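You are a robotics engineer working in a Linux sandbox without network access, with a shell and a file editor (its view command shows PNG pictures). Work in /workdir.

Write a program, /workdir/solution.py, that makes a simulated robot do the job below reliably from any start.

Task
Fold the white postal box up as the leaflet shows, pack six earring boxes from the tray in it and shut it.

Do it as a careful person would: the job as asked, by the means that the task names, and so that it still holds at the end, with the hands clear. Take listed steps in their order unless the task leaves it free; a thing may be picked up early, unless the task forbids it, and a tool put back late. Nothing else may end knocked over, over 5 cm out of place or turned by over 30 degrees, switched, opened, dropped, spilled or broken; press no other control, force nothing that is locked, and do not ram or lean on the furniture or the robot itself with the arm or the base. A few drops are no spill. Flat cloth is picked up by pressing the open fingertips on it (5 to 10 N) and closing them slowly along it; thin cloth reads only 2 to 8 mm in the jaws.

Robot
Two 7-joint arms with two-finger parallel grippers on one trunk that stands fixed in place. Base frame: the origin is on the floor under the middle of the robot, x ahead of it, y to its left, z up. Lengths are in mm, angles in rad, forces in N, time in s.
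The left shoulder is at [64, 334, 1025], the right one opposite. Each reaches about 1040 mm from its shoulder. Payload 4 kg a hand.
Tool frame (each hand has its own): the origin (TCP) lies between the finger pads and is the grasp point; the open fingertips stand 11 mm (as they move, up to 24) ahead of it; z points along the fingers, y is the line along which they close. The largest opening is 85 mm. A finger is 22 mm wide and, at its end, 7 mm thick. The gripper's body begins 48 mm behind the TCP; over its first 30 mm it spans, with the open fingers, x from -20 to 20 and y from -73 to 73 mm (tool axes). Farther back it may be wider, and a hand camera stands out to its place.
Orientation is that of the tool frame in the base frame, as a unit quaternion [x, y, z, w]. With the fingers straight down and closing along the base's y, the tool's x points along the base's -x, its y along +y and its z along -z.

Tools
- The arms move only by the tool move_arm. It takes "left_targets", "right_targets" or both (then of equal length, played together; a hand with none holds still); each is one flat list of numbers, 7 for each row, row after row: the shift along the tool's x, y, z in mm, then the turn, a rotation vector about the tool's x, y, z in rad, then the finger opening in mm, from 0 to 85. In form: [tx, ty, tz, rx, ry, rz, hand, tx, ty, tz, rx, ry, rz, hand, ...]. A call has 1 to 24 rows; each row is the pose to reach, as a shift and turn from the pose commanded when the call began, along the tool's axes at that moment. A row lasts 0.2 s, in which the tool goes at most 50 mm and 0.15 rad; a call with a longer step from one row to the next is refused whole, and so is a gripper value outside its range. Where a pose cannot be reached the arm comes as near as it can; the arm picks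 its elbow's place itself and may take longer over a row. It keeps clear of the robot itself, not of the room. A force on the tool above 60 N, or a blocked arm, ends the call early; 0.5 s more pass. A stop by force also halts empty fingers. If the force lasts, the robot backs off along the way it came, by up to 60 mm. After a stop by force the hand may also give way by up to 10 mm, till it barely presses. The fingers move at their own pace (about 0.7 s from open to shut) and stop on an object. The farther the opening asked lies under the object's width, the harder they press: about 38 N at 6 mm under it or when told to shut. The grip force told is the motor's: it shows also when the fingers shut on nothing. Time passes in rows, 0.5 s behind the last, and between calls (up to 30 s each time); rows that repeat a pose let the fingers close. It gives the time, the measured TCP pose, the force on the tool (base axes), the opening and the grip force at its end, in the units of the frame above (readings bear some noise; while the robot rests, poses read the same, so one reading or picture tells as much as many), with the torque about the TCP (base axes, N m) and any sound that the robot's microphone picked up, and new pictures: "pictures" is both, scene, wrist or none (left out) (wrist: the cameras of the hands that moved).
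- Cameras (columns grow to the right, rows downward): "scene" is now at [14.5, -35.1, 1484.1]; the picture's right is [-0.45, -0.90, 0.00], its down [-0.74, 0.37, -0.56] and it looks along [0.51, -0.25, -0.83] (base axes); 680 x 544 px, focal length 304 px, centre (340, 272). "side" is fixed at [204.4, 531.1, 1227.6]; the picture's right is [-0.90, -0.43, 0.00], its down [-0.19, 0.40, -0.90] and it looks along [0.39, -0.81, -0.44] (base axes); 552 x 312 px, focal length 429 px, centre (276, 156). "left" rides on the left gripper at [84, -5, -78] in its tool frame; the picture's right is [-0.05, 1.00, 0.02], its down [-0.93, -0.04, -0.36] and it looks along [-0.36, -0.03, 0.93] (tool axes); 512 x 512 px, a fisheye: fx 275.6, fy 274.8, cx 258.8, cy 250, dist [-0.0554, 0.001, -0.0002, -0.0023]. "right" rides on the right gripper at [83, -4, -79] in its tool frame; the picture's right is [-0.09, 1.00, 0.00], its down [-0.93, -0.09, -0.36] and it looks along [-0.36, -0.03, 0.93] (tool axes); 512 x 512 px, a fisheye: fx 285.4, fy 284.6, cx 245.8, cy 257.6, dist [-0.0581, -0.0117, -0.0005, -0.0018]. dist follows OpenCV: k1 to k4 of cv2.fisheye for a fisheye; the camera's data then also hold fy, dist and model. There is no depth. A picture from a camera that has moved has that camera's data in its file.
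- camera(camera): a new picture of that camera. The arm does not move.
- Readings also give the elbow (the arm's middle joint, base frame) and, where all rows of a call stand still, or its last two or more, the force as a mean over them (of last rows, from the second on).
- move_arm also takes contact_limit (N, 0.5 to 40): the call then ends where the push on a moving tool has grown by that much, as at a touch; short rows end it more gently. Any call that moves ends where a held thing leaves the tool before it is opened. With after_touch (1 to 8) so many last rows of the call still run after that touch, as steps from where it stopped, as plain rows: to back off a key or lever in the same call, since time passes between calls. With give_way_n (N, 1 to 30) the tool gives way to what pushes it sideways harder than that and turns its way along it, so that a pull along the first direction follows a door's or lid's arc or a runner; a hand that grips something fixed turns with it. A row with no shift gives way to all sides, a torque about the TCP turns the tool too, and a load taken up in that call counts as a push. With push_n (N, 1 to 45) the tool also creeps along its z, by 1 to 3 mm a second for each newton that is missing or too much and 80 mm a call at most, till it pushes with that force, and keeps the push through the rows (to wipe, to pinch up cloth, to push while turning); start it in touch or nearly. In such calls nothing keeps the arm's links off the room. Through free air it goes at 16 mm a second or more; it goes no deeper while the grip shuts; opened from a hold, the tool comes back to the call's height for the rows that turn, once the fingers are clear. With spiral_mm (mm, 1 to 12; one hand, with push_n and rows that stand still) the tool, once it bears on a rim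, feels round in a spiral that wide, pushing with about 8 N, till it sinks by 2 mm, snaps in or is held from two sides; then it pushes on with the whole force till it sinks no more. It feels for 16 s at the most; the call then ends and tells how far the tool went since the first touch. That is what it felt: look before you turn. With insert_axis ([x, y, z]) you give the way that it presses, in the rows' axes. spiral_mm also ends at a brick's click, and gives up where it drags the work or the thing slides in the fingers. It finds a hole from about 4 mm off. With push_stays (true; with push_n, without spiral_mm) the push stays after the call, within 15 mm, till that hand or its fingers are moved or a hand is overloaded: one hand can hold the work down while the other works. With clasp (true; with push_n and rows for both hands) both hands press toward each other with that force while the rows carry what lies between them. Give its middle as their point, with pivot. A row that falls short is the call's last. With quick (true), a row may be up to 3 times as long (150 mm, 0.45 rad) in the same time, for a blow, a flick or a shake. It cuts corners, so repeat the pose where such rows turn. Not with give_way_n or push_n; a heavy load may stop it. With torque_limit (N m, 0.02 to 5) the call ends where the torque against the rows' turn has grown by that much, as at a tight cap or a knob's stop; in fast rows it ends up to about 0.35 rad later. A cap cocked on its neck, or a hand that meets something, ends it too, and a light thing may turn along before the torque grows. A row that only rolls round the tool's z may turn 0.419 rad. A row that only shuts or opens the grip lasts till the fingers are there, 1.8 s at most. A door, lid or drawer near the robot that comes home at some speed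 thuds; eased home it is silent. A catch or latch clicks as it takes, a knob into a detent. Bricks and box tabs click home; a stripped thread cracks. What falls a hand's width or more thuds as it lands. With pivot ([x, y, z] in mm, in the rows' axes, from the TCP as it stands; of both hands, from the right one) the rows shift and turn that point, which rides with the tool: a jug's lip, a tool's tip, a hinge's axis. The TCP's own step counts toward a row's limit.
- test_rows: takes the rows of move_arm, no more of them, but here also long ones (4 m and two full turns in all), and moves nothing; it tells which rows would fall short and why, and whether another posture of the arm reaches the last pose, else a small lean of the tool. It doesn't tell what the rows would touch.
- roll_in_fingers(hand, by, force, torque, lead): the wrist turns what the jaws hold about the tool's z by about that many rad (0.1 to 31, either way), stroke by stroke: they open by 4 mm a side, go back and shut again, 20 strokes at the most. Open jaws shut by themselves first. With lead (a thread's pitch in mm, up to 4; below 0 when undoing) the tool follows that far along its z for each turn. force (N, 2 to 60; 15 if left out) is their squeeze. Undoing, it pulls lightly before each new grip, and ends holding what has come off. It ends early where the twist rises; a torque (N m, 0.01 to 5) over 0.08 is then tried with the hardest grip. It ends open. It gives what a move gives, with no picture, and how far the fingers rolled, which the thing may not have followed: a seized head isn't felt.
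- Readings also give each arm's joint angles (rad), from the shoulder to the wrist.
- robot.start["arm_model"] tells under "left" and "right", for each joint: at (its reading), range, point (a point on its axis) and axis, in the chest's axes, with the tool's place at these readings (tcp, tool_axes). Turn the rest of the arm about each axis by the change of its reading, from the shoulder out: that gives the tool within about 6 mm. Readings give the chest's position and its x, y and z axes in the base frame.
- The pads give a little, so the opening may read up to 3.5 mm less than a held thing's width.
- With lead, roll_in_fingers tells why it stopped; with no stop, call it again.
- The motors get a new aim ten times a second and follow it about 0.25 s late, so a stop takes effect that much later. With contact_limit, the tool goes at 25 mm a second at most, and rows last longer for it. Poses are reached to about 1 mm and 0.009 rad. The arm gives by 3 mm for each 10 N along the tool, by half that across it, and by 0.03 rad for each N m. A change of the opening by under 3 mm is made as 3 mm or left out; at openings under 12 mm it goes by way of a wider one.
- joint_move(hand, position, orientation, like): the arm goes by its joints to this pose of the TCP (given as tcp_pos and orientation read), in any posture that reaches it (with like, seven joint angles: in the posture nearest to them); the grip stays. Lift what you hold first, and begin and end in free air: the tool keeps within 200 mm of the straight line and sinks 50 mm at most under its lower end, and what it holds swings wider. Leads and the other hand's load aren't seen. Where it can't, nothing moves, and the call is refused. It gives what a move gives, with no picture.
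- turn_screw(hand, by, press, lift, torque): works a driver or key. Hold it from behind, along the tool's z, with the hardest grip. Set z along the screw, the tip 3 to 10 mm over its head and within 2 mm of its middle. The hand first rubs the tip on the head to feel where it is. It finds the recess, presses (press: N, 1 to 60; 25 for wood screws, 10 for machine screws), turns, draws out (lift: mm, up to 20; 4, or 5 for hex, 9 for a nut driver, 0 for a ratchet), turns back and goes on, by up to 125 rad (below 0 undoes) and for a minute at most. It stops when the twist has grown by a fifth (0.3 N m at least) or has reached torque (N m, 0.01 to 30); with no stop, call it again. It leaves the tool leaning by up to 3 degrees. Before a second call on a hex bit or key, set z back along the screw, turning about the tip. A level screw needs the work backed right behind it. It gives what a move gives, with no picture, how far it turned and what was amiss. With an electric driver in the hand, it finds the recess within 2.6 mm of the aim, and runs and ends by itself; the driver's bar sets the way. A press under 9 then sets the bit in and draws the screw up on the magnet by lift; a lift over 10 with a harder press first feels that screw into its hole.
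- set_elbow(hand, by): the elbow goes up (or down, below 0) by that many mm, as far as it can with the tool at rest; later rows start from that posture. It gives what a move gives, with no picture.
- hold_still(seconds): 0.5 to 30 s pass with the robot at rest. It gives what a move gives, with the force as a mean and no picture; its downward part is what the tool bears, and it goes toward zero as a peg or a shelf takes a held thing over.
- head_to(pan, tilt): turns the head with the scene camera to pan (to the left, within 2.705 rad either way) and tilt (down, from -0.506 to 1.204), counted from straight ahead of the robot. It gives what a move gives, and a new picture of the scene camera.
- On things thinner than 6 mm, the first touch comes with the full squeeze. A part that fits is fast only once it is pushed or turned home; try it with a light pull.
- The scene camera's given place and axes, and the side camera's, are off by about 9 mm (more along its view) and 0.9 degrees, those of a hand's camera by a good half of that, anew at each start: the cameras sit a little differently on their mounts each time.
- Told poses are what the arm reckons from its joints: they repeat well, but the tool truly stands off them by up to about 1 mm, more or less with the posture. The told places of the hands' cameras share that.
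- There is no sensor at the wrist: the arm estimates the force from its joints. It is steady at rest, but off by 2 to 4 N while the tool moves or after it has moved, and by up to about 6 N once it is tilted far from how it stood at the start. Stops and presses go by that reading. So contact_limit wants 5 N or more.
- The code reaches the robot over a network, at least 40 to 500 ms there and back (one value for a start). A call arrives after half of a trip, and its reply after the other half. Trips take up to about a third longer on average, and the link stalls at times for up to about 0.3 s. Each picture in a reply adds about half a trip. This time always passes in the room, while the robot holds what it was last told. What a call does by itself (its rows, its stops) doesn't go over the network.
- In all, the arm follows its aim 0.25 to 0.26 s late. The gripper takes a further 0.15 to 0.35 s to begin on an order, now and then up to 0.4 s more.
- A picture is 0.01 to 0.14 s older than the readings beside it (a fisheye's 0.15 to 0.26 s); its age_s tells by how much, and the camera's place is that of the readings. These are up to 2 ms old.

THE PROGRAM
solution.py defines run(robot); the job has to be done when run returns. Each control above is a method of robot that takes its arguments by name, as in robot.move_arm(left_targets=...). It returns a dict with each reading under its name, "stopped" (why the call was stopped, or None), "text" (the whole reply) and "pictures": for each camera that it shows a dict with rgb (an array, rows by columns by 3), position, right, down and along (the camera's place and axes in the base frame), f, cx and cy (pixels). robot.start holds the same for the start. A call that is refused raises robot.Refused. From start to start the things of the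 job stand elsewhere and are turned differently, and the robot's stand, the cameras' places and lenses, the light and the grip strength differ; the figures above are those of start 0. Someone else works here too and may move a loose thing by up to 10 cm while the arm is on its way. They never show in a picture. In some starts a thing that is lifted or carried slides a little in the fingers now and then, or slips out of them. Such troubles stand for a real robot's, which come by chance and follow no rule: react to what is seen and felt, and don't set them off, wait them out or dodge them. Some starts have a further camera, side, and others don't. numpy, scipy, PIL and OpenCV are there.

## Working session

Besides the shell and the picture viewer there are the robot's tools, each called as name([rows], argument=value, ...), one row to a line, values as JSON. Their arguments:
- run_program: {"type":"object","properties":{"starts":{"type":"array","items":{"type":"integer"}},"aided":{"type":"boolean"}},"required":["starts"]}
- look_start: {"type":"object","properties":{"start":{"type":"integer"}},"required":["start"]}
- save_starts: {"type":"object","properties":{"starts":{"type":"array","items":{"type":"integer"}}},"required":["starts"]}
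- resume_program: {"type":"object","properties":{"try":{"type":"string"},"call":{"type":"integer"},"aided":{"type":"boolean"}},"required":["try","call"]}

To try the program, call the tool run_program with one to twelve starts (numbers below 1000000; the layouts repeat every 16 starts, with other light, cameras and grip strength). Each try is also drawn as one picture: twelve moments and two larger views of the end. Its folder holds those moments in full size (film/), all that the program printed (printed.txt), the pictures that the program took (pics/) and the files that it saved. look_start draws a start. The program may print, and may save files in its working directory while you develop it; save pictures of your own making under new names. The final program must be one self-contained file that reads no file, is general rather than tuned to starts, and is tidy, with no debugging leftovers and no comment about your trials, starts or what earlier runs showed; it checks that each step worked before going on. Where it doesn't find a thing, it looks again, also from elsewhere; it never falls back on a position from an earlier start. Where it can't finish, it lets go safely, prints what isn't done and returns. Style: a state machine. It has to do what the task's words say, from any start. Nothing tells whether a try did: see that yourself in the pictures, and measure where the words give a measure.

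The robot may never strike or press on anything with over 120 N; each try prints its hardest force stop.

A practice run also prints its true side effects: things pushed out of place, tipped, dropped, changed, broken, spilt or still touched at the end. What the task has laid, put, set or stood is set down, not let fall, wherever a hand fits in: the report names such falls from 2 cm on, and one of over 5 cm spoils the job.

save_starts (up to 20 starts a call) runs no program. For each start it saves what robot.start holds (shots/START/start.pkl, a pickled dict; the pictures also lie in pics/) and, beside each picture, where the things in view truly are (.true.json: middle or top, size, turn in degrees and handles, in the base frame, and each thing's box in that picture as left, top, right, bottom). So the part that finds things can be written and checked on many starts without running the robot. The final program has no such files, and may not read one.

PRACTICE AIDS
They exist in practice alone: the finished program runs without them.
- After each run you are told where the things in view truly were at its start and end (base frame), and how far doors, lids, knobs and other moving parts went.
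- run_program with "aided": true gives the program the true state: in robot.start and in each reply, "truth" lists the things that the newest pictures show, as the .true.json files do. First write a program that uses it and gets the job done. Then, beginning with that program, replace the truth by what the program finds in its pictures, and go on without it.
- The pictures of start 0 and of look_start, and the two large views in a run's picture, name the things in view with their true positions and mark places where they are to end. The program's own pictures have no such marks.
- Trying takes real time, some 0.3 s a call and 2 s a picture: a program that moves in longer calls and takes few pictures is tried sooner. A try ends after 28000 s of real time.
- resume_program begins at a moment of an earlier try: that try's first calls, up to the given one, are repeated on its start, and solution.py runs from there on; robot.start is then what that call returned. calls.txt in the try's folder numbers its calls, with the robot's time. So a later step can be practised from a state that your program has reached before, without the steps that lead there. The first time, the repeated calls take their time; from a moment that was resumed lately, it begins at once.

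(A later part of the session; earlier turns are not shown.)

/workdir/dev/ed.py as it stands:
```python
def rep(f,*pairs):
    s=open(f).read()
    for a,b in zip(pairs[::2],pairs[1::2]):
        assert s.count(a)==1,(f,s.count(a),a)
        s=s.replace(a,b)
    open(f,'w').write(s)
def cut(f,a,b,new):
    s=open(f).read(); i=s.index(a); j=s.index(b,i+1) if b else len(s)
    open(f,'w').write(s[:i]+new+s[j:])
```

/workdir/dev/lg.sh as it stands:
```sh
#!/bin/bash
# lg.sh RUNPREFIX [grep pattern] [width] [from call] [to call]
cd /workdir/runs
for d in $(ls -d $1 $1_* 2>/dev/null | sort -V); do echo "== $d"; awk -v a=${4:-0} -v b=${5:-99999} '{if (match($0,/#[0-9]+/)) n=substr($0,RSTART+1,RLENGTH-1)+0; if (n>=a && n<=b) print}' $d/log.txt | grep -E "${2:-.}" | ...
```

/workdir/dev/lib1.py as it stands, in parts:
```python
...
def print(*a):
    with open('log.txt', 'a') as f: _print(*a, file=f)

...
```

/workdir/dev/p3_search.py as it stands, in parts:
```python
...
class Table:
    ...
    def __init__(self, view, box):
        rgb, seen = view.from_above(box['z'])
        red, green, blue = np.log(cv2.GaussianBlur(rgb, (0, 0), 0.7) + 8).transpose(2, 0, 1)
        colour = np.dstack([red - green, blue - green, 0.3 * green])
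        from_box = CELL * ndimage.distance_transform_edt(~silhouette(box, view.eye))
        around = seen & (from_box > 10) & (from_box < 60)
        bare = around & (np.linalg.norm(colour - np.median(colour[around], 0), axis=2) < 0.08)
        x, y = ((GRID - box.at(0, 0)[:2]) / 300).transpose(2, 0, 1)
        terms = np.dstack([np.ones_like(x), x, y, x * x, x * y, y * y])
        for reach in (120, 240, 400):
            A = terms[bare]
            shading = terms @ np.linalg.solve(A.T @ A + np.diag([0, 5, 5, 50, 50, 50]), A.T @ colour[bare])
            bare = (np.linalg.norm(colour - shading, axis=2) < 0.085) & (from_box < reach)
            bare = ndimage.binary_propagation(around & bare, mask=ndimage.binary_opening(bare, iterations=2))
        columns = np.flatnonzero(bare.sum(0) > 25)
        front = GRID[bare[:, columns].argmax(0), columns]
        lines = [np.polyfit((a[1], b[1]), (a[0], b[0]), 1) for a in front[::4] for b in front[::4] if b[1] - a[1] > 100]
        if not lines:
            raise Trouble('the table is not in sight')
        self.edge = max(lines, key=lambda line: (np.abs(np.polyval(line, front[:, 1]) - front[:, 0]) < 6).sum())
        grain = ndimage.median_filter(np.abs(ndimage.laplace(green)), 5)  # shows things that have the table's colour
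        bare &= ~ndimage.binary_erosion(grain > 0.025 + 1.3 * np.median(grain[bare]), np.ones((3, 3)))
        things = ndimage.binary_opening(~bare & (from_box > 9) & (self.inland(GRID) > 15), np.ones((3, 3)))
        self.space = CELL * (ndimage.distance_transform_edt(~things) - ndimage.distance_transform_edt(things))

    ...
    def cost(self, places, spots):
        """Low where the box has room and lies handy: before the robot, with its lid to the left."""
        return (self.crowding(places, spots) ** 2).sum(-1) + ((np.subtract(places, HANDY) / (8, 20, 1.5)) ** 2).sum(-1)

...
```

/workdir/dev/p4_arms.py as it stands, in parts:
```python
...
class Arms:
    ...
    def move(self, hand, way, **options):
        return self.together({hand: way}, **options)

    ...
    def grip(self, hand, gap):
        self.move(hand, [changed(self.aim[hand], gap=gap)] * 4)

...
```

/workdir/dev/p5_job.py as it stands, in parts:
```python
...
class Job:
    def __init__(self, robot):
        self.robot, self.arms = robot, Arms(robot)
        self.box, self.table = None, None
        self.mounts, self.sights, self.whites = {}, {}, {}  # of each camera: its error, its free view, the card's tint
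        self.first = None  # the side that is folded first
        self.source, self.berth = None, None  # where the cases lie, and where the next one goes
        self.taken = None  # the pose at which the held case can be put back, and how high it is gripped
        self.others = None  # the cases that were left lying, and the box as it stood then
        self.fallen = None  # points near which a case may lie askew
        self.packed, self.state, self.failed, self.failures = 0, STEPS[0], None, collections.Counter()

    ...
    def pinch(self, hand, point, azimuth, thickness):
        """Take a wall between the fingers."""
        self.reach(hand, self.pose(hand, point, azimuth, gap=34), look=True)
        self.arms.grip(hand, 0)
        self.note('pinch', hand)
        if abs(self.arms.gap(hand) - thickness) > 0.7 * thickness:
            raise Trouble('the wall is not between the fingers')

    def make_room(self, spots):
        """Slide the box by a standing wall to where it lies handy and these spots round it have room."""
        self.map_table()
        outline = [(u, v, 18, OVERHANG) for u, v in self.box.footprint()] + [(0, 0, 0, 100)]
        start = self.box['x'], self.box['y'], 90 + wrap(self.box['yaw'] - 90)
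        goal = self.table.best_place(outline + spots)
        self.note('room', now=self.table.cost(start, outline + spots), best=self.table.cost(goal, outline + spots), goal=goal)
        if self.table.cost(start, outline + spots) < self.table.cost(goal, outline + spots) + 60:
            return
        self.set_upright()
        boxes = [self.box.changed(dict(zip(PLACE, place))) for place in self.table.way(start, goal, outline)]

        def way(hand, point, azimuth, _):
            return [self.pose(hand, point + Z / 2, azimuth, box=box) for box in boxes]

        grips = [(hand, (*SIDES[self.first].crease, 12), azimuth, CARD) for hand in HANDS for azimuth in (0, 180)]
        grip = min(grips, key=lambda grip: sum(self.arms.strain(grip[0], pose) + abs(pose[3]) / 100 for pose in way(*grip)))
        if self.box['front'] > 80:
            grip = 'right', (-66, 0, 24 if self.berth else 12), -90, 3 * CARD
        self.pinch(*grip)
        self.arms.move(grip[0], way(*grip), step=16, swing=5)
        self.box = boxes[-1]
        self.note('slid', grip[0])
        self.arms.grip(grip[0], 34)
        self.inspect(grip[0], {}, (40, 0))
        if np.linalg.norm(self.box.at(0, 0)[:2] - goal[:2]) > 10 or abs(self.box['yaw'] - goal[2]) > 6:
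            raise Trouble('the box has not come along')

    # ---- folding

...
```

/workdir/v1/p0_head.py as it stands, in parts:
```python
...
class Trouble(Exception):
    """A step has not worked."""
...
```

View /tmp/m.png

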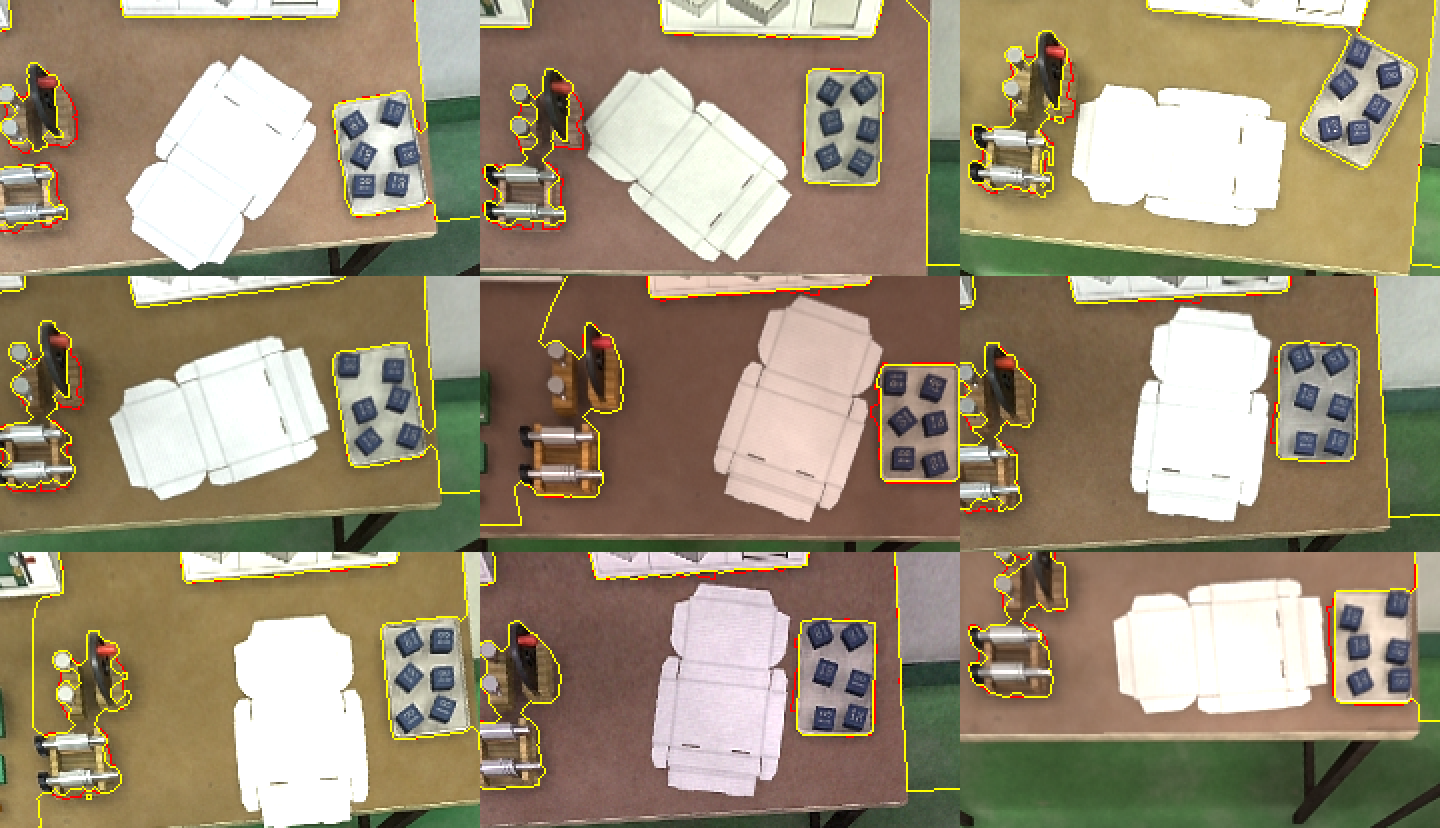

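```bash
cd /workdir/dev; python3 - <<'E'
import importlib.util
sp=importlib.util.spec_from_file_location('ed','/workdir/dev/ed.py'); ed=importlib.util.module_from_spec(sp); sp.loader.exec_module(ed)
ed.rep('/workdir/dev/p5_job.py',
"""        if self.table.cost(start, outline + spots) < self.table.cost(goal, outline + spots) + 60:
            return
""",
"""        if self.table.cost(start, outline + spots) < self.table.cost(goal, outline + spots) + 60 * 4 ** self.stuck:
            self.stuck = 0
            return
""",
"""        self.pinch(*grip)
        self.arms.move(grip[0], way(*grip), step=16, swing=5)
""",
"""        self.pinch(*grip)
        self.stuck += 1
        self.arms.move(grip[0], way(*grip), step=16, swing=5)
""",
"""            raise Trouble('the box has not come along')
""",
"""            raise Trouble('the box has not come along')
        self.stuck = 0
""",
"""        self.first = None  # the side that is folded first
""",
"""        self.first = None  # the side that is folded first
        self.stuck = 0  # slides in a row that have failed; the more, the worse a place will do
""")
E
./build.py --stop roll_front
```

```text
(no output)
```

run_program(starts=[511,527,543,317], aided=true)

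```text
start 511: the program ran to its end; ended at 456 s after 201 calls; force stops 0; side effects: none; picture: runs/093_start511/film.png
truly, at the start (base frame, mm): white postal box middle [435.0, 22.0, 749.0], turned -40.0 degrees; earring box middle [477.0, -218.0, 760.0], turned 115.0 degrees; white postal box inside top [436.0, 23.0, 751.0], turned -40.0 degrees; earring box middle [611.0, -289.0, 760.0], turned 38.0 degrees; earring box middle [532.0, -298.0, 760.0], turned 164.0 degrees; earring box middle [467.0, -283.0, 760.0], turned -119.0 degrees; earring box middle [546.0, -224.0, 760.0], turned -74.0 degrees; earring box middle [608.0, -222.0, 760.0], turned -31.0 degrees; white postal box front wall middle [379.0, -46.0, 749.0], turned to -0.0 degrees (shut 90.0, open 0.0); white postal box wall top middle [365.0, -62.0, 749.0], turned to -0.0 degrees (shut 90.0, open 0.0); white postal box inner wall middle [351.0, -79.0, 749.0], turned to 0.0 degrees (shut 90.0, open 0.0); white postal box left front ear middle [294.0, 24.0, 749.0], turned to 0.0 degrees (shut 90.0, open 0.0); white postal box left side middle [350.0, 92.0, 749.0], turned to 0.0 degrees (shut 90.0, open 0.0); white postal box back wall middle [491.0, 90.0, 749.0], turned to -0.0 degrees (shut 90.0, open 0.0); white postal box right front ear middle [463.0, -116.0, 749.0], turned to 0.0 degrees (shut 90.0, open 0.0); white postal box right side middle [520.0, -48.0, 749.0], turned to 0.0 degrees (shut 90.0, open 0.0)
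truly, at the end (base frame, mm): white postal box middle [425.0, 23.0, 750.0], turned 5.0 degrees; earring box middle [477.0, -218.0, 760.0], turned 115.0 degrees; white postal box inside top [425.0, 24.0, 751.0], turned 5.0 degrees; earring box middle [611.0, -289.0, 760.0], turned 38.0 degrees; earring box middle [532.0, -298.0, 760.0], turned 164.0 degrees; earring box middle [467.0, -283.0, 760.0], turned -119.0 degrees; earring box middle [546.0, -224.0, 760.0], turned -74.0 degrees; earring box middle [608.0, -222.0, 760.0], turned -31.0 degrees; white postal box left front ear middle [362.0, -46.0, 768.0], turned to 95.3 degrees (shut 90.0, open 0.0); white postal box inner wall middle [435.0, -93.0, 790.0], turned to 1.4 degrees (shut 90.0, open 0.0); white postal box left side middle [334.0, 15.0, 768.0], turned to 89.5 degrees (shut 90.0, open 0.0); white postal box wall top middle [433.0, -77.0, 775.0], turned to 1.4 degrees (shut 90.0, open 0.0); white postal box front wall middle [432.0, -60.0, 761.0], turned to 39.5 degrees (shut 90.0, open 0.0); white postal box left back ear middle [314.0, 96.0, 768.0], turned to -38.2 degrees (shut 90.0, open 0.0); white postal box right front ear middle [499.0, -36.0, 768.0], turned to 92.3 degrees (shut 90.0, open 0.0); plain roller middle [428.0, 380.0, 776.0], turned -91.0 degrees
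truly, parts that move: white postal box front wall turns from 90 (shut) to 0 (open) degrees: -0 at the start, -0 to 51.3 on the way, 39.5 at the end; white postal box wall top turns from 90 (shut) to 0 (open) degrees: -0 at the start, -0 to 9.9 on the way, 1.4 at the end; white postal box inner wall turns from 90 (shut) to 0 (open) degrees: 0 at the start, 0 to 8.3 on the way, 1.4 at the end; white postal box left front ear turns from 90 (shut) to 0 (open) degrees: 0 at the start, -68.4 to 161.3 on the way, 95.3 at the end; white postal box left side turns from 90 (shut) to 0 (open) degrees: 0 at the start, 0 to 157.2 on the way, 89.5 at the end; white postal box back wall turns from 90 (shut) to 0 (open) degrees: -0 at the start, -0 to 0.1 on the way, 0 at the end; white postal box right front ear turns from 90 (shut) to 0 (open) degrees: 0 at the start, -62.4 to 157.9 on the way, 92.3 at the end; white postal box right side turns from 90 (shut) to 0 (open) degrees: 0 at the start, 0 to 155.4 on the way, 89.6 at the end

start 527: the program ran to its end; ended at 415 s after 188 calls; force stops 0; side effects: none; picture: runs/093_start527/film.png
truly, at the start (base frame, mm): white postal box middle [435.0, 22.0, 749.0], turned -40.0 degrees; earring box middle [477.0, -218.0, 760.0], turned 115.0 degrees; white postal box inside top [436.0, 23.0, 751.0], turned -40.0 degrees; earring box middle [611.0, -289.0, 760.0], turned 38.0 degrees; earring box middle [532.0, -298.0, 760.0], turned 164.0 degrees; earring box middle [467.0, -283.0, 760.0], turned -119.0 degrees; earring box middle [546.0, -224.0, 760.0], turned -74.0 degrees; earring box middle [608.0, -222.0, 760.0], turned -31.0 degrees; white postal box left side middle [350.0, 92.0, 749.0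], turned to 0.0 degrees (shut 90.0, open 0.0); white postal box left front ear middle [294.0, 24.0, 749.0], turned to 0.0 degrees (shut 90.0, open 0.0); white postal box front wall middle [379.0, -46.0, 749.0], turned to -0.0 degrees (shut 90.0, open 0.0); white postal box wall top middle [365.0, -62.0, 749.0], turned to -0.0 degrees (shut 90.0, open 0.0); white postal box left back ear middle [406.0, 159.0, 749.0], turned to 0.0 degrees (shut 90.0, open 0.0); white postal box inner wall middle [351.0, -79.0, 749.0], turned to 0.0 degrees (shut 90.0, open 0.0); white postal box back wall middle [491.0, 90.0, 749.0], turned to -0.0 degrees (shut 90.0, open 0.0); tray middle [541.0, -250.0, 753.0], turned -93.0 degrees
truly, at the end (base frame, mm): white postal box middle [417.0, 16.0, 750.0], turned 5.0 degrees; earring box middle [477.0, -218.0, 760.0], turned 115.0 degrees; white postal box inside top [417.0, 18.0, 751.0], turned 5.0 degrees; earring box middle [611.0, -289.0, 760.0], turned 38.0 degrees; earring box middle [532.0, -298.0, 760.0], turned 164.0 degrees; earring box middle [467.0, -283.0, 760.0], turned -119.0 degrees; earring box middle [546.0, -224.0, 760.0], turned -74.0 degrees; earring box middle [608.0, -222.0, 760.0], turned -31.0 degrees; white postal box inner wall middle [427.0, -99.0, 790.0], turned to 1.4 degrees (shut 90.0, open 0.0); white postal box left front ear middle [354.0, -53.0, 768.0], turned to 94.4 degrees (shut 90.0, open 0.0); white postal box wall top middle [426.0, -83.0, 776.0], turned to 1.4 degrees (shut 90.0, open 0.0); white postal box front wall middle [424.0, -67.0, 761.0], turned to 39.8 degrees (shut 90.0, open 0.0); white postal box left side middle [326.0, 8.0, 768.0], turned to 90.0 degrees (shut 90.0, open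 0.0); white postal box right front ear middle [491.0, -41.0, 768.0], turned to 94.0 degrees (shut 90.0, open 0.0); plain roller middle [428.0, 380.0, 776.0], turned -91.0 degrees; pressure screw middle [507.0, 373.0, 777.0], turned -91.0 degrees
truly, parts that move: white postal box left side turns from 90 (shut) to 0 (open) degrees: 0 at the start, 0 to 157.1 on the way, 90 at the end; white postal box left front ear turns from 90 (shut) to 0 (open) degrees: 0 at the start, -68.1 to 160 on the way, 94.4 at the end; white postal box front wall turns from 90 (shut) to 0 (open) degrees: -0 at the start, -0 to 51.4 on the way, 39.8 at the end; white postal box wall top turns from 90 (shut) to 0 (open) degrees: -0 at the start, -0 to 10.3 on the way, 1.4 at the end; white postal box left back ear turns from 90 (shut) to 0 (open) degrees: 0 at the start, -68.1 to 0.2 on the way, -37.4 at the end; white postal box inner wall turns from 90 (shut) to 0 (open) degrees: 0 at the start, 0 to 8.9 on the way, 1.4 at the end; white postal box back wall turns from 90 (shut) to 0 (open) degrees: -0 at the start, -0 to 0.1 on the way, 0 at the end; white postal box left lid wing turns from 90 (shut) to 0 (open) degrees: 0 at the start, 0 to 0.1 on the way, 0.1 at the end

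start 543: the program ran to its end; ended at 422 s after 184 calls; force stops 0; side effects: none; picture: runs/093_start543/film.png
truly, at the start (base frame, mm): white postal box middle [435.0, 22.0, 749.0], turned -40.0 degrees; earring box middle [477.0, -218.0, 760.0], turned 115.0 degrees; white postal box inside top [436.0, 23.0, 751.0], turned -40.0 degrees; earring box middle [611.0, -289.0, 760.0], turned 38.0 degrees; earring box middle [532.0, -298.0, 760.0], turned 164.0 degrees; earring box middle [467.0, -283.0, 760.0], turned -119.0 degrees; earring box middle [546.0, -224.0, 760.0], turned -74.0 degrees; earring box middle [608.0, -222.0, 760.0], turned -31.0 degrees; white postal box front wall middle [379.0, -46.0, 749.0], turned to -0.0 degrees (shut 90.0, open 0.0); white postal box wall top middle [365.0, -62.0, 749.0], turned to -0.0 degrees (shut 90.0, open 0.0); white postal box left front ear middle [294.0, 24.0, 749.0], turned to 0.0 degrees (shut 90.0, open 0.0); white postal box left side middle [350.0, 92.0, 749.0], turned to 0.0 degrees (shut 90.0, open 0.0); white postal box inner wall middle [351.0, -79.0, 749.0], turned to 0.0 degrees (shut 90.0, open 0.0); white postal box back wall middle [491.0, 90.0, 749.0], turned to -0.0 degrees (shut 90.0, open 0.0); white postal box left back ear middle [406.0, 159.0, 749.0], turned to 0.0 degrees (shut 90.0, open 0.0); white postal box right front ear middle [463.0, -116.0, 749.0], turned to 0.0 degrees (shut 90.0, open 0.0)
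truly, at the end (base frame, mm): white postal box middle [400.0, 19.0, 750.0], turned 0.0 degrees; earring box middle [477.0, -218.0, 760.0], turned 115.0 degrees; white postal box inside top [400.0, 20.0, 751.0], turned 0.0 degrees; earring box middle [611.0, -289.0, 760.0], turned 38.0 degrees; earring box middle [532.0, -298.0, 760.0], turned 164.0 degrees; earring box middle [467.0, -283.0, 760.0], turned -119.0 degrees; earring box middle [546.0, -224.0, 760.0], turned -74.0 degrees; earring box middle [608.0, -222.0, 760.0], turned -31.0 degrees; white postal box inner wall middle [399.0, -98.0, 790.0], turned to 1.4 degrees (shut 90.0, open 0.0); white postal box left front ear middle [331.0, -46.0, 768.0], turned to 92.8 degrees (shut 90.0, open 0.0); white postal box wall top middle [399.0, -82.0, 775.0], turned to 1.4 degrees (shut 90.0, open 0.0); white postal box left side middle [308.0, 19.0, 768.0], turned to 89.9 degrees (shut 90.0, open 0.0); white postal box front wall middle [399.0, -65.0, 761.0], turned to 39.7 degrees (shut 90.0, open 0.0); white postal box right front ear middle [468.0, -46.0, 768.0], turned to 93.4 degrees (shut 90.0, open 0.0); white postal box left back ear middle [297.0, 103.0, 768.0], turned to -34.3 degrees (shut 90.0, open 0.0); white postal box right side middle [491.0, 18.0, 768.0], turned to 89.8 degrees (shut 90.0, open 0.0)
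truly, parts that move: white postal box front wall turns from 90 (shut) to 0 (open) degrees: -0 at the start, -0 to 51.3 on the way, 39.7 at the end; white postal box wall top turns from 90 (shut) to 0 (open) degrees: -0 at the start, -0 to 10.1 on the way, 1.4 at the end; white postal box left front ear turns from 90 (shut) to 0 (open) degrees: 0 at the start, -63.5 to 158 on the way, 92.8 at the end; white postal box left side turns from 90 (shut) to 0 (open) degrees: 0 at the start, 0 to 155.6 on the way, 89.9 at the end; white postal box inner wall turns from 90 (shut) to 0 (open) degrees: 0 at the start, 0 to 8.5 on the way, 1.4 at the end; white postal box back wall turns from 90 (shut) to 0 (open) degrees: -0 at the start, -0 to 0.1 on the way, 0 at the end; white postal box left back ear turns from 90 (shut) to 0 (open) degrees: 0 at the start, -63.4 to 0.2 on the way, -34.3 at the end; white postal box right front ear turns from 90 (shut) to 0 (open) degrees: 0 at the start, -58 to 157.8 on the way, 93.4 at the end

start 317: the program ran to its end; ended at 372 s after 172 calls; force stops 0; side effects: none; picture: runs/093_start317/film.png
truly, at the start (base frame, mm): white postal box middle [483.0, -16.0, 747.0], turned -7.0 degrees; earring box middle [680.0, -316.0, 757.0], turned -23.0 degrees; white postal box inside top [483.0, -14.0, 748.0], turned -7.0 degrees; earring box middle [532.0, -260.0, 757.0], turned -170.0 degrees; earring box middle [638.0, -377.0, 757.0], turned 102.0 degrees; earring box middle [525.0, -316.0, 757.0], turned -83.0 degrees; earring box middle [619.0, -286.0, 757.0], turned 42.0 degrees; earring box middle [572.0, -352.0, 757.0], turned -32.0 degrees; white postal box left side middle [374.0, -2.0, 747.0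], turned to 0.0 degrees (shut 90.0, open 0.0); white postal box left front ear middle [363.0, -90.0, 747.0], turned to 0.0 degrees (shut 90.0, open 0.0); white postal box left back ear middle [385.0, 84.0, 747.0], turned to 0.0 degrees (shut 90.0, open 0.0); tray middle [590.0, -321.0, 751.0], turned 61.0 degrees; white postal box front wall middle [472.0, -103.0, 747.0], turned to -0.0 degrees (shut 90.0, open 0.0); white postal box back wall middle [494.0, 71.0, 747.0], turned to -0.0 degrees (shut 90.0, open 0.0); white postal box wall top middle [469.0, -125.0, 747.0], turned to -0.0 degrees (shut 90.0, open 0.0); white postal box inner wall middle [466.0, -146.0, 747.0], turned to 0.0 degrees (shut 90.0, open 0.0)
truly, at the end (base frame, mm): white postal box middle [452.0, -44.0, 747.0], turned -1.0 degrees; earring box middle [680.0, -316.0, 757.0], turned -23.0 degrees; white postal box inside top [452.0, -42.0, 748.0], turned -1.0 degrees; earring box middle [532.0, -260.0, 757.0], turned -170.0 degrees; earring box middle [638.0, -377.0, 757.0], turned 102.0 degrees; earring box middle [525.0, -316.0, 757.0], turned -83.0 degrees; earring box middle [619.0, -286.0, 757.0], turned 42.0 degrees; earring box middle [572.0, -352.0, 757.0], turned -32.0 degrees; white postal box left front ear middle [382.0, -107.0, 765.0], turned to 94.4 degrees (shut 90.0, open 0.0); white postal box inner wall middle [450.0, -160.0, 787.0], turned to 1.4 degrees (shut 90.0, open 0.0); white postal box left side middle [360.0, -43.0, 766.0], turned to 89.6 degrees (shut 90.0, open 0.0); white postal box wall top middle [451.0, -144.0, 773.0], turned to 1.4 degrees (shut 90.0, open 0.0); white postal box front wall middle [451.0, -127.0, 759.0], turned to 39.7 degrees (shut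 90.0, open 0.0); white postal box right front ear middle [521.0, -109.0, 766.0], turned to 93.4 degrees (shut 90.0, open 0.0); white postal box left back ear middle [349.0, 41.0, 765.0], turned to -33.5 degrees (shut 90.0, open 0.0); white postal box right side middle [544.0, -45.0, 766.0], turned to 86.9 degrees (shut 90.0, open 0.0)
truly, parts that move: white postal box left side turns from 90 (shut) to 0 (open) degrees: 0 at the start, 0 to 155.1 on the way, 89.6 at the end; white postal box left front ear turns from 90 (shut) to 0 (open) degrees: 0 at the start, -61.9 to 159.2 on the way, 94.4 at the end; white postal box left back ear turns from 90 (shut) to 0 (open) degrees: 0 at the start, -61.8 to 0 on the way, -33.5 at the end; white postal box front wall turns from 90 (shut) to 0 (open) degrees: -0 at the start, -0 to 51.6 on the way, 39.7 at the end; white postal box back wall turns from 90 (shut) to 0 (open) degrees: -0 at the start, -0.1 to -0 on the way, 0 at the end; white postal box wall top turns from 90 (shut) to 0 (open) degrees: -0 at the start, -0 to 9.5 on the way, 1.4 at the end; white postal box inner wall turns from 90 (shut) to 0 (open) degrees: 0 at the start, 0 to 8 on the way, 1.4 at the end; white postal box left lid wing turns from 90 (shut) to 0 (open) degrees: 0 at the start, 0 to 0 on the way, 0 at the end
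```

```bash
cd /workdir/dev; ./lg.sh 093 'room|slid|TROUBLE|note:.*stopped' 190
```

```text
== 093_start317
#67 room now=57.2 best=0.25 goal=[450 -40 90] ERR -0.5,0.5,0
#96 room now=84.4 best=0.25 goal=[450 -40 90] ERR -0.6,0.6,0.4
#103 slid | r [-0.1 -91.2 11.8] e=[-0.3 -0.1 -0.7] f=[0.8 0.8 -1 ] g=2.8 || {x=450 y=-40 yaw=90}
#149 room now=5.1 best=0.33 goal=[450 -40 90] ERR -0.5,0.4,0.7
== 093_start511
#67 room now=795.2 best=283.2 goal=[400 10 70] ERR -0.2,0.8,-0.1
#75 slid | l [-0.5 -91 12.5] e=[-0.6 -0.3 -0 ] f=[0.2 -1 -1.2] g=2.9 || {x=401 y=11 yaw=70}
#111 room now=309.2 best=139.9 goal=[400 30 100] ERR -0.7,0.8,0
#118 slid | l [0.6 -91.1 11.8] e=[-0.5 0.5 -0.7] f=[-2.1 -0.8 -3.1] g=2.9 || {x=400 y=32 yaw=100}
#164 room now=150.8 best=39.4 goal=[425 25 95] ERR -0.1,0.5,-0.6
#172 slid | r [-0.3 -91.3 12.3] e=[-0.2 -0.3 -0.2] f=[2.4 3.5 1.4] g=2.9 || {x=425 y=23 yaw=95 rs=89.6}
== 093_start527
#68 room now=915.6 best=41.1 goal=[420 20 95] ERR -0.2,-0.8,-0.3
#76 slid | l [0.9 -91.7 12.4] e=[0.1 0.9 -0.1] f=[1.5 -0.1 1.3] g=2.8 || {x=420 y=20 yaw=95}
#112 room now=109.6 best=47.1 goal=[415 20 95] ERR 0.3,-1.3,-0.1
#119 slid | r [0.5 -90.7 11.9] e=[-0.8 0.4 -0.6] f=[1.3 1 -0.7] g=2.8 || {x=415 y=18 yaw=95}
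#165 room now=75 best=40.1 goal=[420 20 95] ERR -0,-1.4,0.1
== 093_start543
#68 room now=936.7 best=56.1 goal=[410 25 95] ERR -1,-1.3,-0.1
#76 slid | r [0.7 -91.9 12.4] e=[0.3 0.7 -0.1] f=[0.5 0.4 -1.7] g=2.8 || {x=411 y=25 yaw=95 rs=89.6}
#110 room now=139 best=59.1 goal=[400 20 90] ERR 0.1,-0.5,0
#118 slid | l [1.1 -91.4 12.2] e=[-0.1 1.1 -0.3] f=[0.4 -0.4 0.5] g=2.8 || {x=399 y=19 yaw=90}
#162 room now=132.9 best=83.4 goal=[400 0 85] ERR -1,-1.9,-0.1
```

```bash
cd /workdir/dev; ./build.py --stop raise_back --resume 092_start511 fold_front_ears 0; sed -i 's/grain > 0.025 + 1.3/grain > 25 + 1.3/' ../solution.py; grep -n "grain" ../solution.py
```

```text
092_start511 resume at call 120
509:        grain = ndimage.median_filter(np.abs(ndimage.laplace(green)), 5)  # shows things that have the table's colour
510:        bare &= ~ndimage.binary_erosion(grain > 25 + 1.3 * np.median(grain[bare]), np.ones((3, 3)))
```

resume_program(try="092_start511", call=120, aided=true)

```text
start 511: the program ran to its end; ended at 727 s after 217 calls; force stops 0; side effects: none; picture: runs/094_start511/film.png
truly, at the start (base frame, mm): white postal box middle [435.0, 22.0, 749.0], turned -40.0 degrees; earring box middle [477.0, -218.0, 760.0], turned 115.0 degrees; white postal box inside top [436.0, 23.0, 751.0], turned -40.0 degrees; earring box middle [611.0, -289.0, 760.0], turned 38.0 degrees; earring box middle [532.0, -298.0, 760.0], turned 164.0 degrees; earring box middle [467.0, -283.0, 760.0], turned -119.0 degrees; earring box middle [546.0, -224.0, 760.0], turned -74.0 degrees; earring box middle [608.0, -222.0, 760.0], turned -31.0 degrees; white postal box front wall middle [379.0, -46.0, 749.0], turned to -0.0 degrees (shut 90.0, open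 0.0); white postal box wall top middle [365.0, -62.0, 749.0], turned to -0.0 degrees (shut 90.0, open 0.0); white postal box inner wall middle [351.0, -79.0, 749.0], turned to 0.0 degrees (shut 90.0, open 0.0); white postal box left front ear middle [294.0, 24.0, 749.0], turned to 0.0 degrees (shut 90.0, open 0.0); white postal box left side middle [350.0, 92.0, 749.0], turned to 0.0 degrees (shut 90.0, open 0.0); white postal box back wall middle [491.0, 90.0, 749.0], turned to -0.0 degrees (shut 90.0, open 0.0); white postal box right front ear middle [463.0, -116.0, 749.0], turned to 0.0 degrees (shut 90.0, open 0.0); white postal box right side middle [520.0, -48.0, 749.0], turned to 0.0 degrees (shut 90.0, open 0.0)
truly, at the end (base frame, mm): white postal box middle [452.0, 8.0, 750.0], turned 0.0 degrees; earring box middle [477.0, -218.0, 760.0], turned 115.0 degrees; white postal box inside top [452.0, 10.0, 751.0], turned 0.0 degrees; earring box middle [611.0, -289.0, 760.0], turned 38.0 degrees; earring box middle [532.0, -298.0, 760.0], turned 164.0 degrees; earring box middle [467.0, -283.0, 760.0], turned -119.0 degrees; earring box middle [546.0, -224.0, 760.0], turned -74.0 degrees; earring box middle [608.0, -222.0, 760.0], turned -31.0 degrees; white postal box left back ear middle [382.0, 71.0, 768.0], turned to 100.3 degrees (shut 90.0, open 0.0); white postal box left side middle [361.0, 9.0, 768.0], turned to 90.6 degrees (shut 90.0, open 0.0); white postal box wall top middle [452.0, -58.0, 786.0], turned to 92.3 degrees (shut 90.0, open 0.0); white postal box left front ear middle [383.0, -57.0, 768.0], turned to 89.5 degrees (shut 90.0, open 0.0); white postal box inner wall middle [452.0, -54.0, 768.0], turned to 86.6 degrees (shut 90.0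, open 0.0); white postal box back wall middle [453.0, 96.0, 749.0], turned to -0.0 degrees (shut 90.0, open 0.0); white postal box front wall middle [452.0, -61.0, 768.0], turned to 89.2 degrees (shut 90.0, open 0.0); white postal box right back ear middle [523.0, 69.0, 767.0], turned to 102.0 degrees (shut 90.0, open 0.0)
truly, parts that move: white postal box front wall turns from 90 (shut) to 0 (open) degrees: -0 at the start, -0.1 to 91.5 on the way, 89.2 at the end; white postal box wall top turns from 90 (shut) to 0 (open) degrees: -0 at the start, -0 to 98.8 on the way, 92.3 at the end; white postal box inner wall turns from 90 (shut) to 0 (open) degrees: 0 at the start, 0 to 102.7 on the way, 86.6 at the end; white postal box left front ear turns from 90 (shut) to 0 (open) degrees: 0 at the start, -70.6 to 158.1 on the way, 89.5 at the end; white postal box left side turns from 90 (shut) to 0 (open) degrees: 0 at the start, 0 to 157.7 on the way, 90.6 at the end; white postal box back wall turns from 90 (shut) to 0 (open) degrees: -0 at the start, -0.1 to 6.3 on the way, -0 at the end; white postal box right front ear turns from 90 (shut) to 0 (open) degrees: 0 at the start, -58.9 to 157.6 on the way, 89.5 at the end; white postal box right side turns from 90 (shut) to 0 (open) degrees: 0 at the start, 0 to 154.3 on the way, 91 at the end
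fold_front_ears: the box has not come along
fold_front_ears: the box has not come along
raise_front: the box has not come along
raise_front: the box has not come along
```

```bash
cd /workdir/dev; ./lg.sh 094 'room|slid|TROUBLE|note:.*stopped|STATE' 120
```

```text
== 094_start511
#120 STATE name=fold_front_ears Q [0.4 0.1 0.6 1.8 -0.1 1.3 -0.8] [1.3 0.3 0.5 1.8 -0.2 1 -0.8] ERR -0.6,0.4,-0.6 || {x=
#124 room now=1883.3 best=17.4 goal=[450 30 90] ERR -0.6,0.4,-0.6
#132 slid | r [-17.1 -94.2 13.8] e=[0 0 0] f=[-1.9 -20.3 4.6] g=3.2 || {y=11 yaw=91 tip=1 back=1.30}
#137 TROUBLE text=the box has not come along ERR -0.9,-0.5,-0.6
 at [('fold_front_ears', 1394), ('make_room', 1093)]
#137 STATE name=recover Q [0.4 0.1 0.6 1.8 -0.1 1.3 -0.8] [1.3 0.6 0.6 1.5 -0.3 1.2 -0.7] ERR -0.9,-0.5,-0.6
#141 STATE name=fold_front_ears Q [0.4 0.1 0.6 1.8 -0.1 1.3 -0.8] [0.7 0.2 1.1 1.8 -0.2 1.3 -0.7] ERR -0.6,0.6,-0.7
#144 room now=623.9 best=27.1 goal=[450 30 95] ERR -0.6,0.6,-0.7
#152 slid | r [-25 -97.8 14.8] e=[0 0 0] f=[2.7 -26.7 7.1] g=3.2 || {x=458 y=9 yaw=92 tip=2 back=2.2}
#157 TROUBLE text=the box has not come along ERR -0.1,0.1,0.2
 at [('fold_front_ears', 1394), ('make_room', 1093)]
#157 STATE name=recover Q [0.4 0.1 0.6 1.8 -0.1 1.3 -0.8] [1.4 0.5 0.6 1.6 -0.3 1.1 -0.7] ERR -0.1,0.1,0.2
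#161 STATE name=fold_front_ears Q [0.4 0.1 0.6 1.8 -0.1 1.3 -0.8] [0.8 0.2 1.2 1.8 -0.2 1.3 -0.6] ERR -0.2,1,0.1
#164 room now=862.5 best=28.6 goal=[435 25 90] ERR -0.2,1,0.1
#201 STATE name=raise_front Q [0.3 0.1 0.5 1.8 -0.1 1.3 -0.8] [1.1 0.4 0.6 1.7 -0.3 1.1 -0.5] ERR 0.2,0.9,-0
#205 room now=1259.7 best=27.1 goal=[450 30 95] ERR 0.2,0.9,-0
#213 slid | l [-24.9 -91.3 20.2] e=[0 0 0] f=[5.6 -28.8 -1.6] g=3.6 || {x=452 y=11 z=752 tip=4}
#218 TROUBLE text=the box has not come along ERR -1.2,1,0.1
 at [('raise_front', 1404), ('make_room', 1093)]
#218 STATE name=recover Q [0.9 0.3 0.2 1.8 -0.1 1 -0.6] [0.7 0.2 1.1 1.8 -0.2 1.3 -0.7] ERR -1.2,1,0.1
#222 STATE name=raise_front Q [0.4 0.1 0.6 1.8 -0.1 1.3 -0.8] [0.7 0.2 1.1 1.8 -0.2 1.3 -0.7] ERR -0.6,1.2,0.2
#225 room now=656.7 best=27.1 goal=[450 30 95] ERR -0.6,1.2,0.2
#232 slid | l [-24.8 -90.1 19.1] e=[0 0 0] f=[6 -27.8 -2.4] g=3.6 || {x=452 z=751 tip=4 rs=91.6}
#237 TROUBLE text=the box has not come along ERR -1.4,1.2,-0.2
 at [('raise_front', 1404), ('make_room', 1093)]
#237 STATE name=recover Q [1 0.3 0.3 1.8 -0.1 1 -0.6] [0.7 0.2 1.1 1.8 -0.2 1.3 -0.7] ERR -1.4,1.2,-0.2
#241 STATE name=raise_front Q [0.5 0.2 0.8 1.8 -0.1 1.3 -0.7] [0.7 0.2 1.1 1.8 -0.2 1.3 -0.7] ERR -0.9,1,-0.2
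#244 room now=560 best=17.4 goal=[450 30 90] ERR -0.9,1,-0.2
#266 STATE name=roll_front Q [0.3 0.1 0.6 1.8 -0.1 1.3 -0.8] [1.1 0.4 0.6 1.8 -0.2 1.1 -0.4] ERR -0.2,0.4,-0.2
 #287 note: ['stopped in row 4 (right hand): the held thing left the tool; the commanded pose is now the measured one']
 #290 note: ['stopped in row 5 (right hand): the held thing left the tool; the commanded pose is now the measured one']
 #294 note: ['stopped in row 4 (right hand): the held thing left the tool; the commanded pose is now the measured one']
#297 STATE name=lock_front Q [0.5 0.7 0.2 2 -1 0.5 -1 ] [1 0.8 0.7 1.8 -0.7 0.8 -0 ] ERR -1.6,2.2,-0.3 || {inner=99.3 to
#307 STATE name=fold_back_ears Q [0.3 0.1 0.6 1.8 -0.1 1.3 -0.8] [1.4 0.5 0.9 1.7 -0.4 1.1 -0.4] ERR -0.8,1,-0.5
#311 room now=18.5 best=0.00 goal=[450 -50 90] ERR -0.8,1,-0.5
#337 STATE name=raise_back Q [0.7 0.4 -0.1 1.7 0 1.1 -0.8] [0.4 0.1 0.6 1.8 -0.1 1.3 -0.8] ERR -0.9,0.6,-0.6
```

```bash
cd /workdir/dev; ./build.py --final; cp ../solution.py final_v3.txt; cd ..; md5sum solution.py; wc -l solution.py; awk 'length>130' solution.py; grep -nE "note|pickle|open\(|truth|# dev|TODO|print" solution.py; diff dev/final_v2.txt solution.py; python3 - <<'E'
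import ast,collections,re
src=open('/workdir/solution.py').read(); t=ast.parse(src)
words=collections.Counter(re.findall(r'\w+',src))
for n in ast.walk(t):
    if isinstance(n,(ast.FunctionDef,ast.ClassDef)) and words[n.name]<2: print('unused',n.name)
    if isinstance(n,ast.FunctionDef):
        st={x.id for x in ast.walk(n) if isinstance(x,ast.Name) and isinstance(x.ctx,ast.Store)}
        ld={x.id for x in ast.walk(n) if isinstance(x,ast.Name) and isinstance(x.ctx,ast.Load)}
        if st-ld-{'_'}: print(n.name,st-ld-{'_'})
for n in t.body:
    if isinstance(n,ast.Assign):
        for x in ast.walk(n.targets[0]):
            if isinstance(x,ast.Name) and words[x.id]<2: print('unused',x.id)
E
```

```text
616c6c243218d478ccb44c6d249916b3  solution.py
1706 solution.py
186:    def footprint(self):
598:        printed = np.abs((grid - place[:2]) @ turn(Z, place[2])[:2, :2]).max(2) < 14
600:        return (misses * np.where(printed, 0.2, 1))[seen].sum() / CASE_SIDE ** 2
647:def finger_prints(point, closing, reaches=(25, 32, 39)):
1058:        outline = [(u, v, 18, OVERHANG) for u, v in self.box.footprint()] + [(0, 0, 0, 100)]
1259:            prints, beyond = finger_prints(grip, grip[2] + 90), finger_prints(grip, grip[2] + 90, (36, 41))
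1262:            return (max(0, 4 - clearance(prints, others)) + max(0, 10 - self.box.from_walls(prints)) + 10 * rim.mean()
1292:            walls = self.box.from_walls(finger_prints(grip, grip[2] + 90, (26, 34)))
1687:                print(f'{self.state}: {trouble}')
1694:        print('The box is folded, packed with six earring boxes and shut.')
1700:            print(f'The hands may not be clear: {trouble}')
1702:        print(f'Not done: {", ".join(left).replace("_", " ")}. {self.packed} of six earring boxes are packed.')
506a507,508
>         grain = ndimage.median_filter(np.abs(ndimage.laplace(green)), 5)  # shows things that have the table's colour
>         bare &= ~ndimage.binary_erosion(grain > 0.025 + 1.3 * np.median(grain[bare]), np.ones((3, 3)))
928a931
>         self.stuck = 0  # slides in a row that have failed; the more, the worse a place will do
1058c1061,1062
<         if self.table.cost(start, outline + spots) < self.table.cost(goal, outline + spots) + 60:
---
>         if self.table.cost(start, outline + spots) < self.table.cost(goal, outline + spots) + 60 * 4 ** self.stuck:
>             self.stuck = 0
1070a1075
>         self.stuck += 1
1076a1082
>         self.stuck = 0
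unused __getitem__
```

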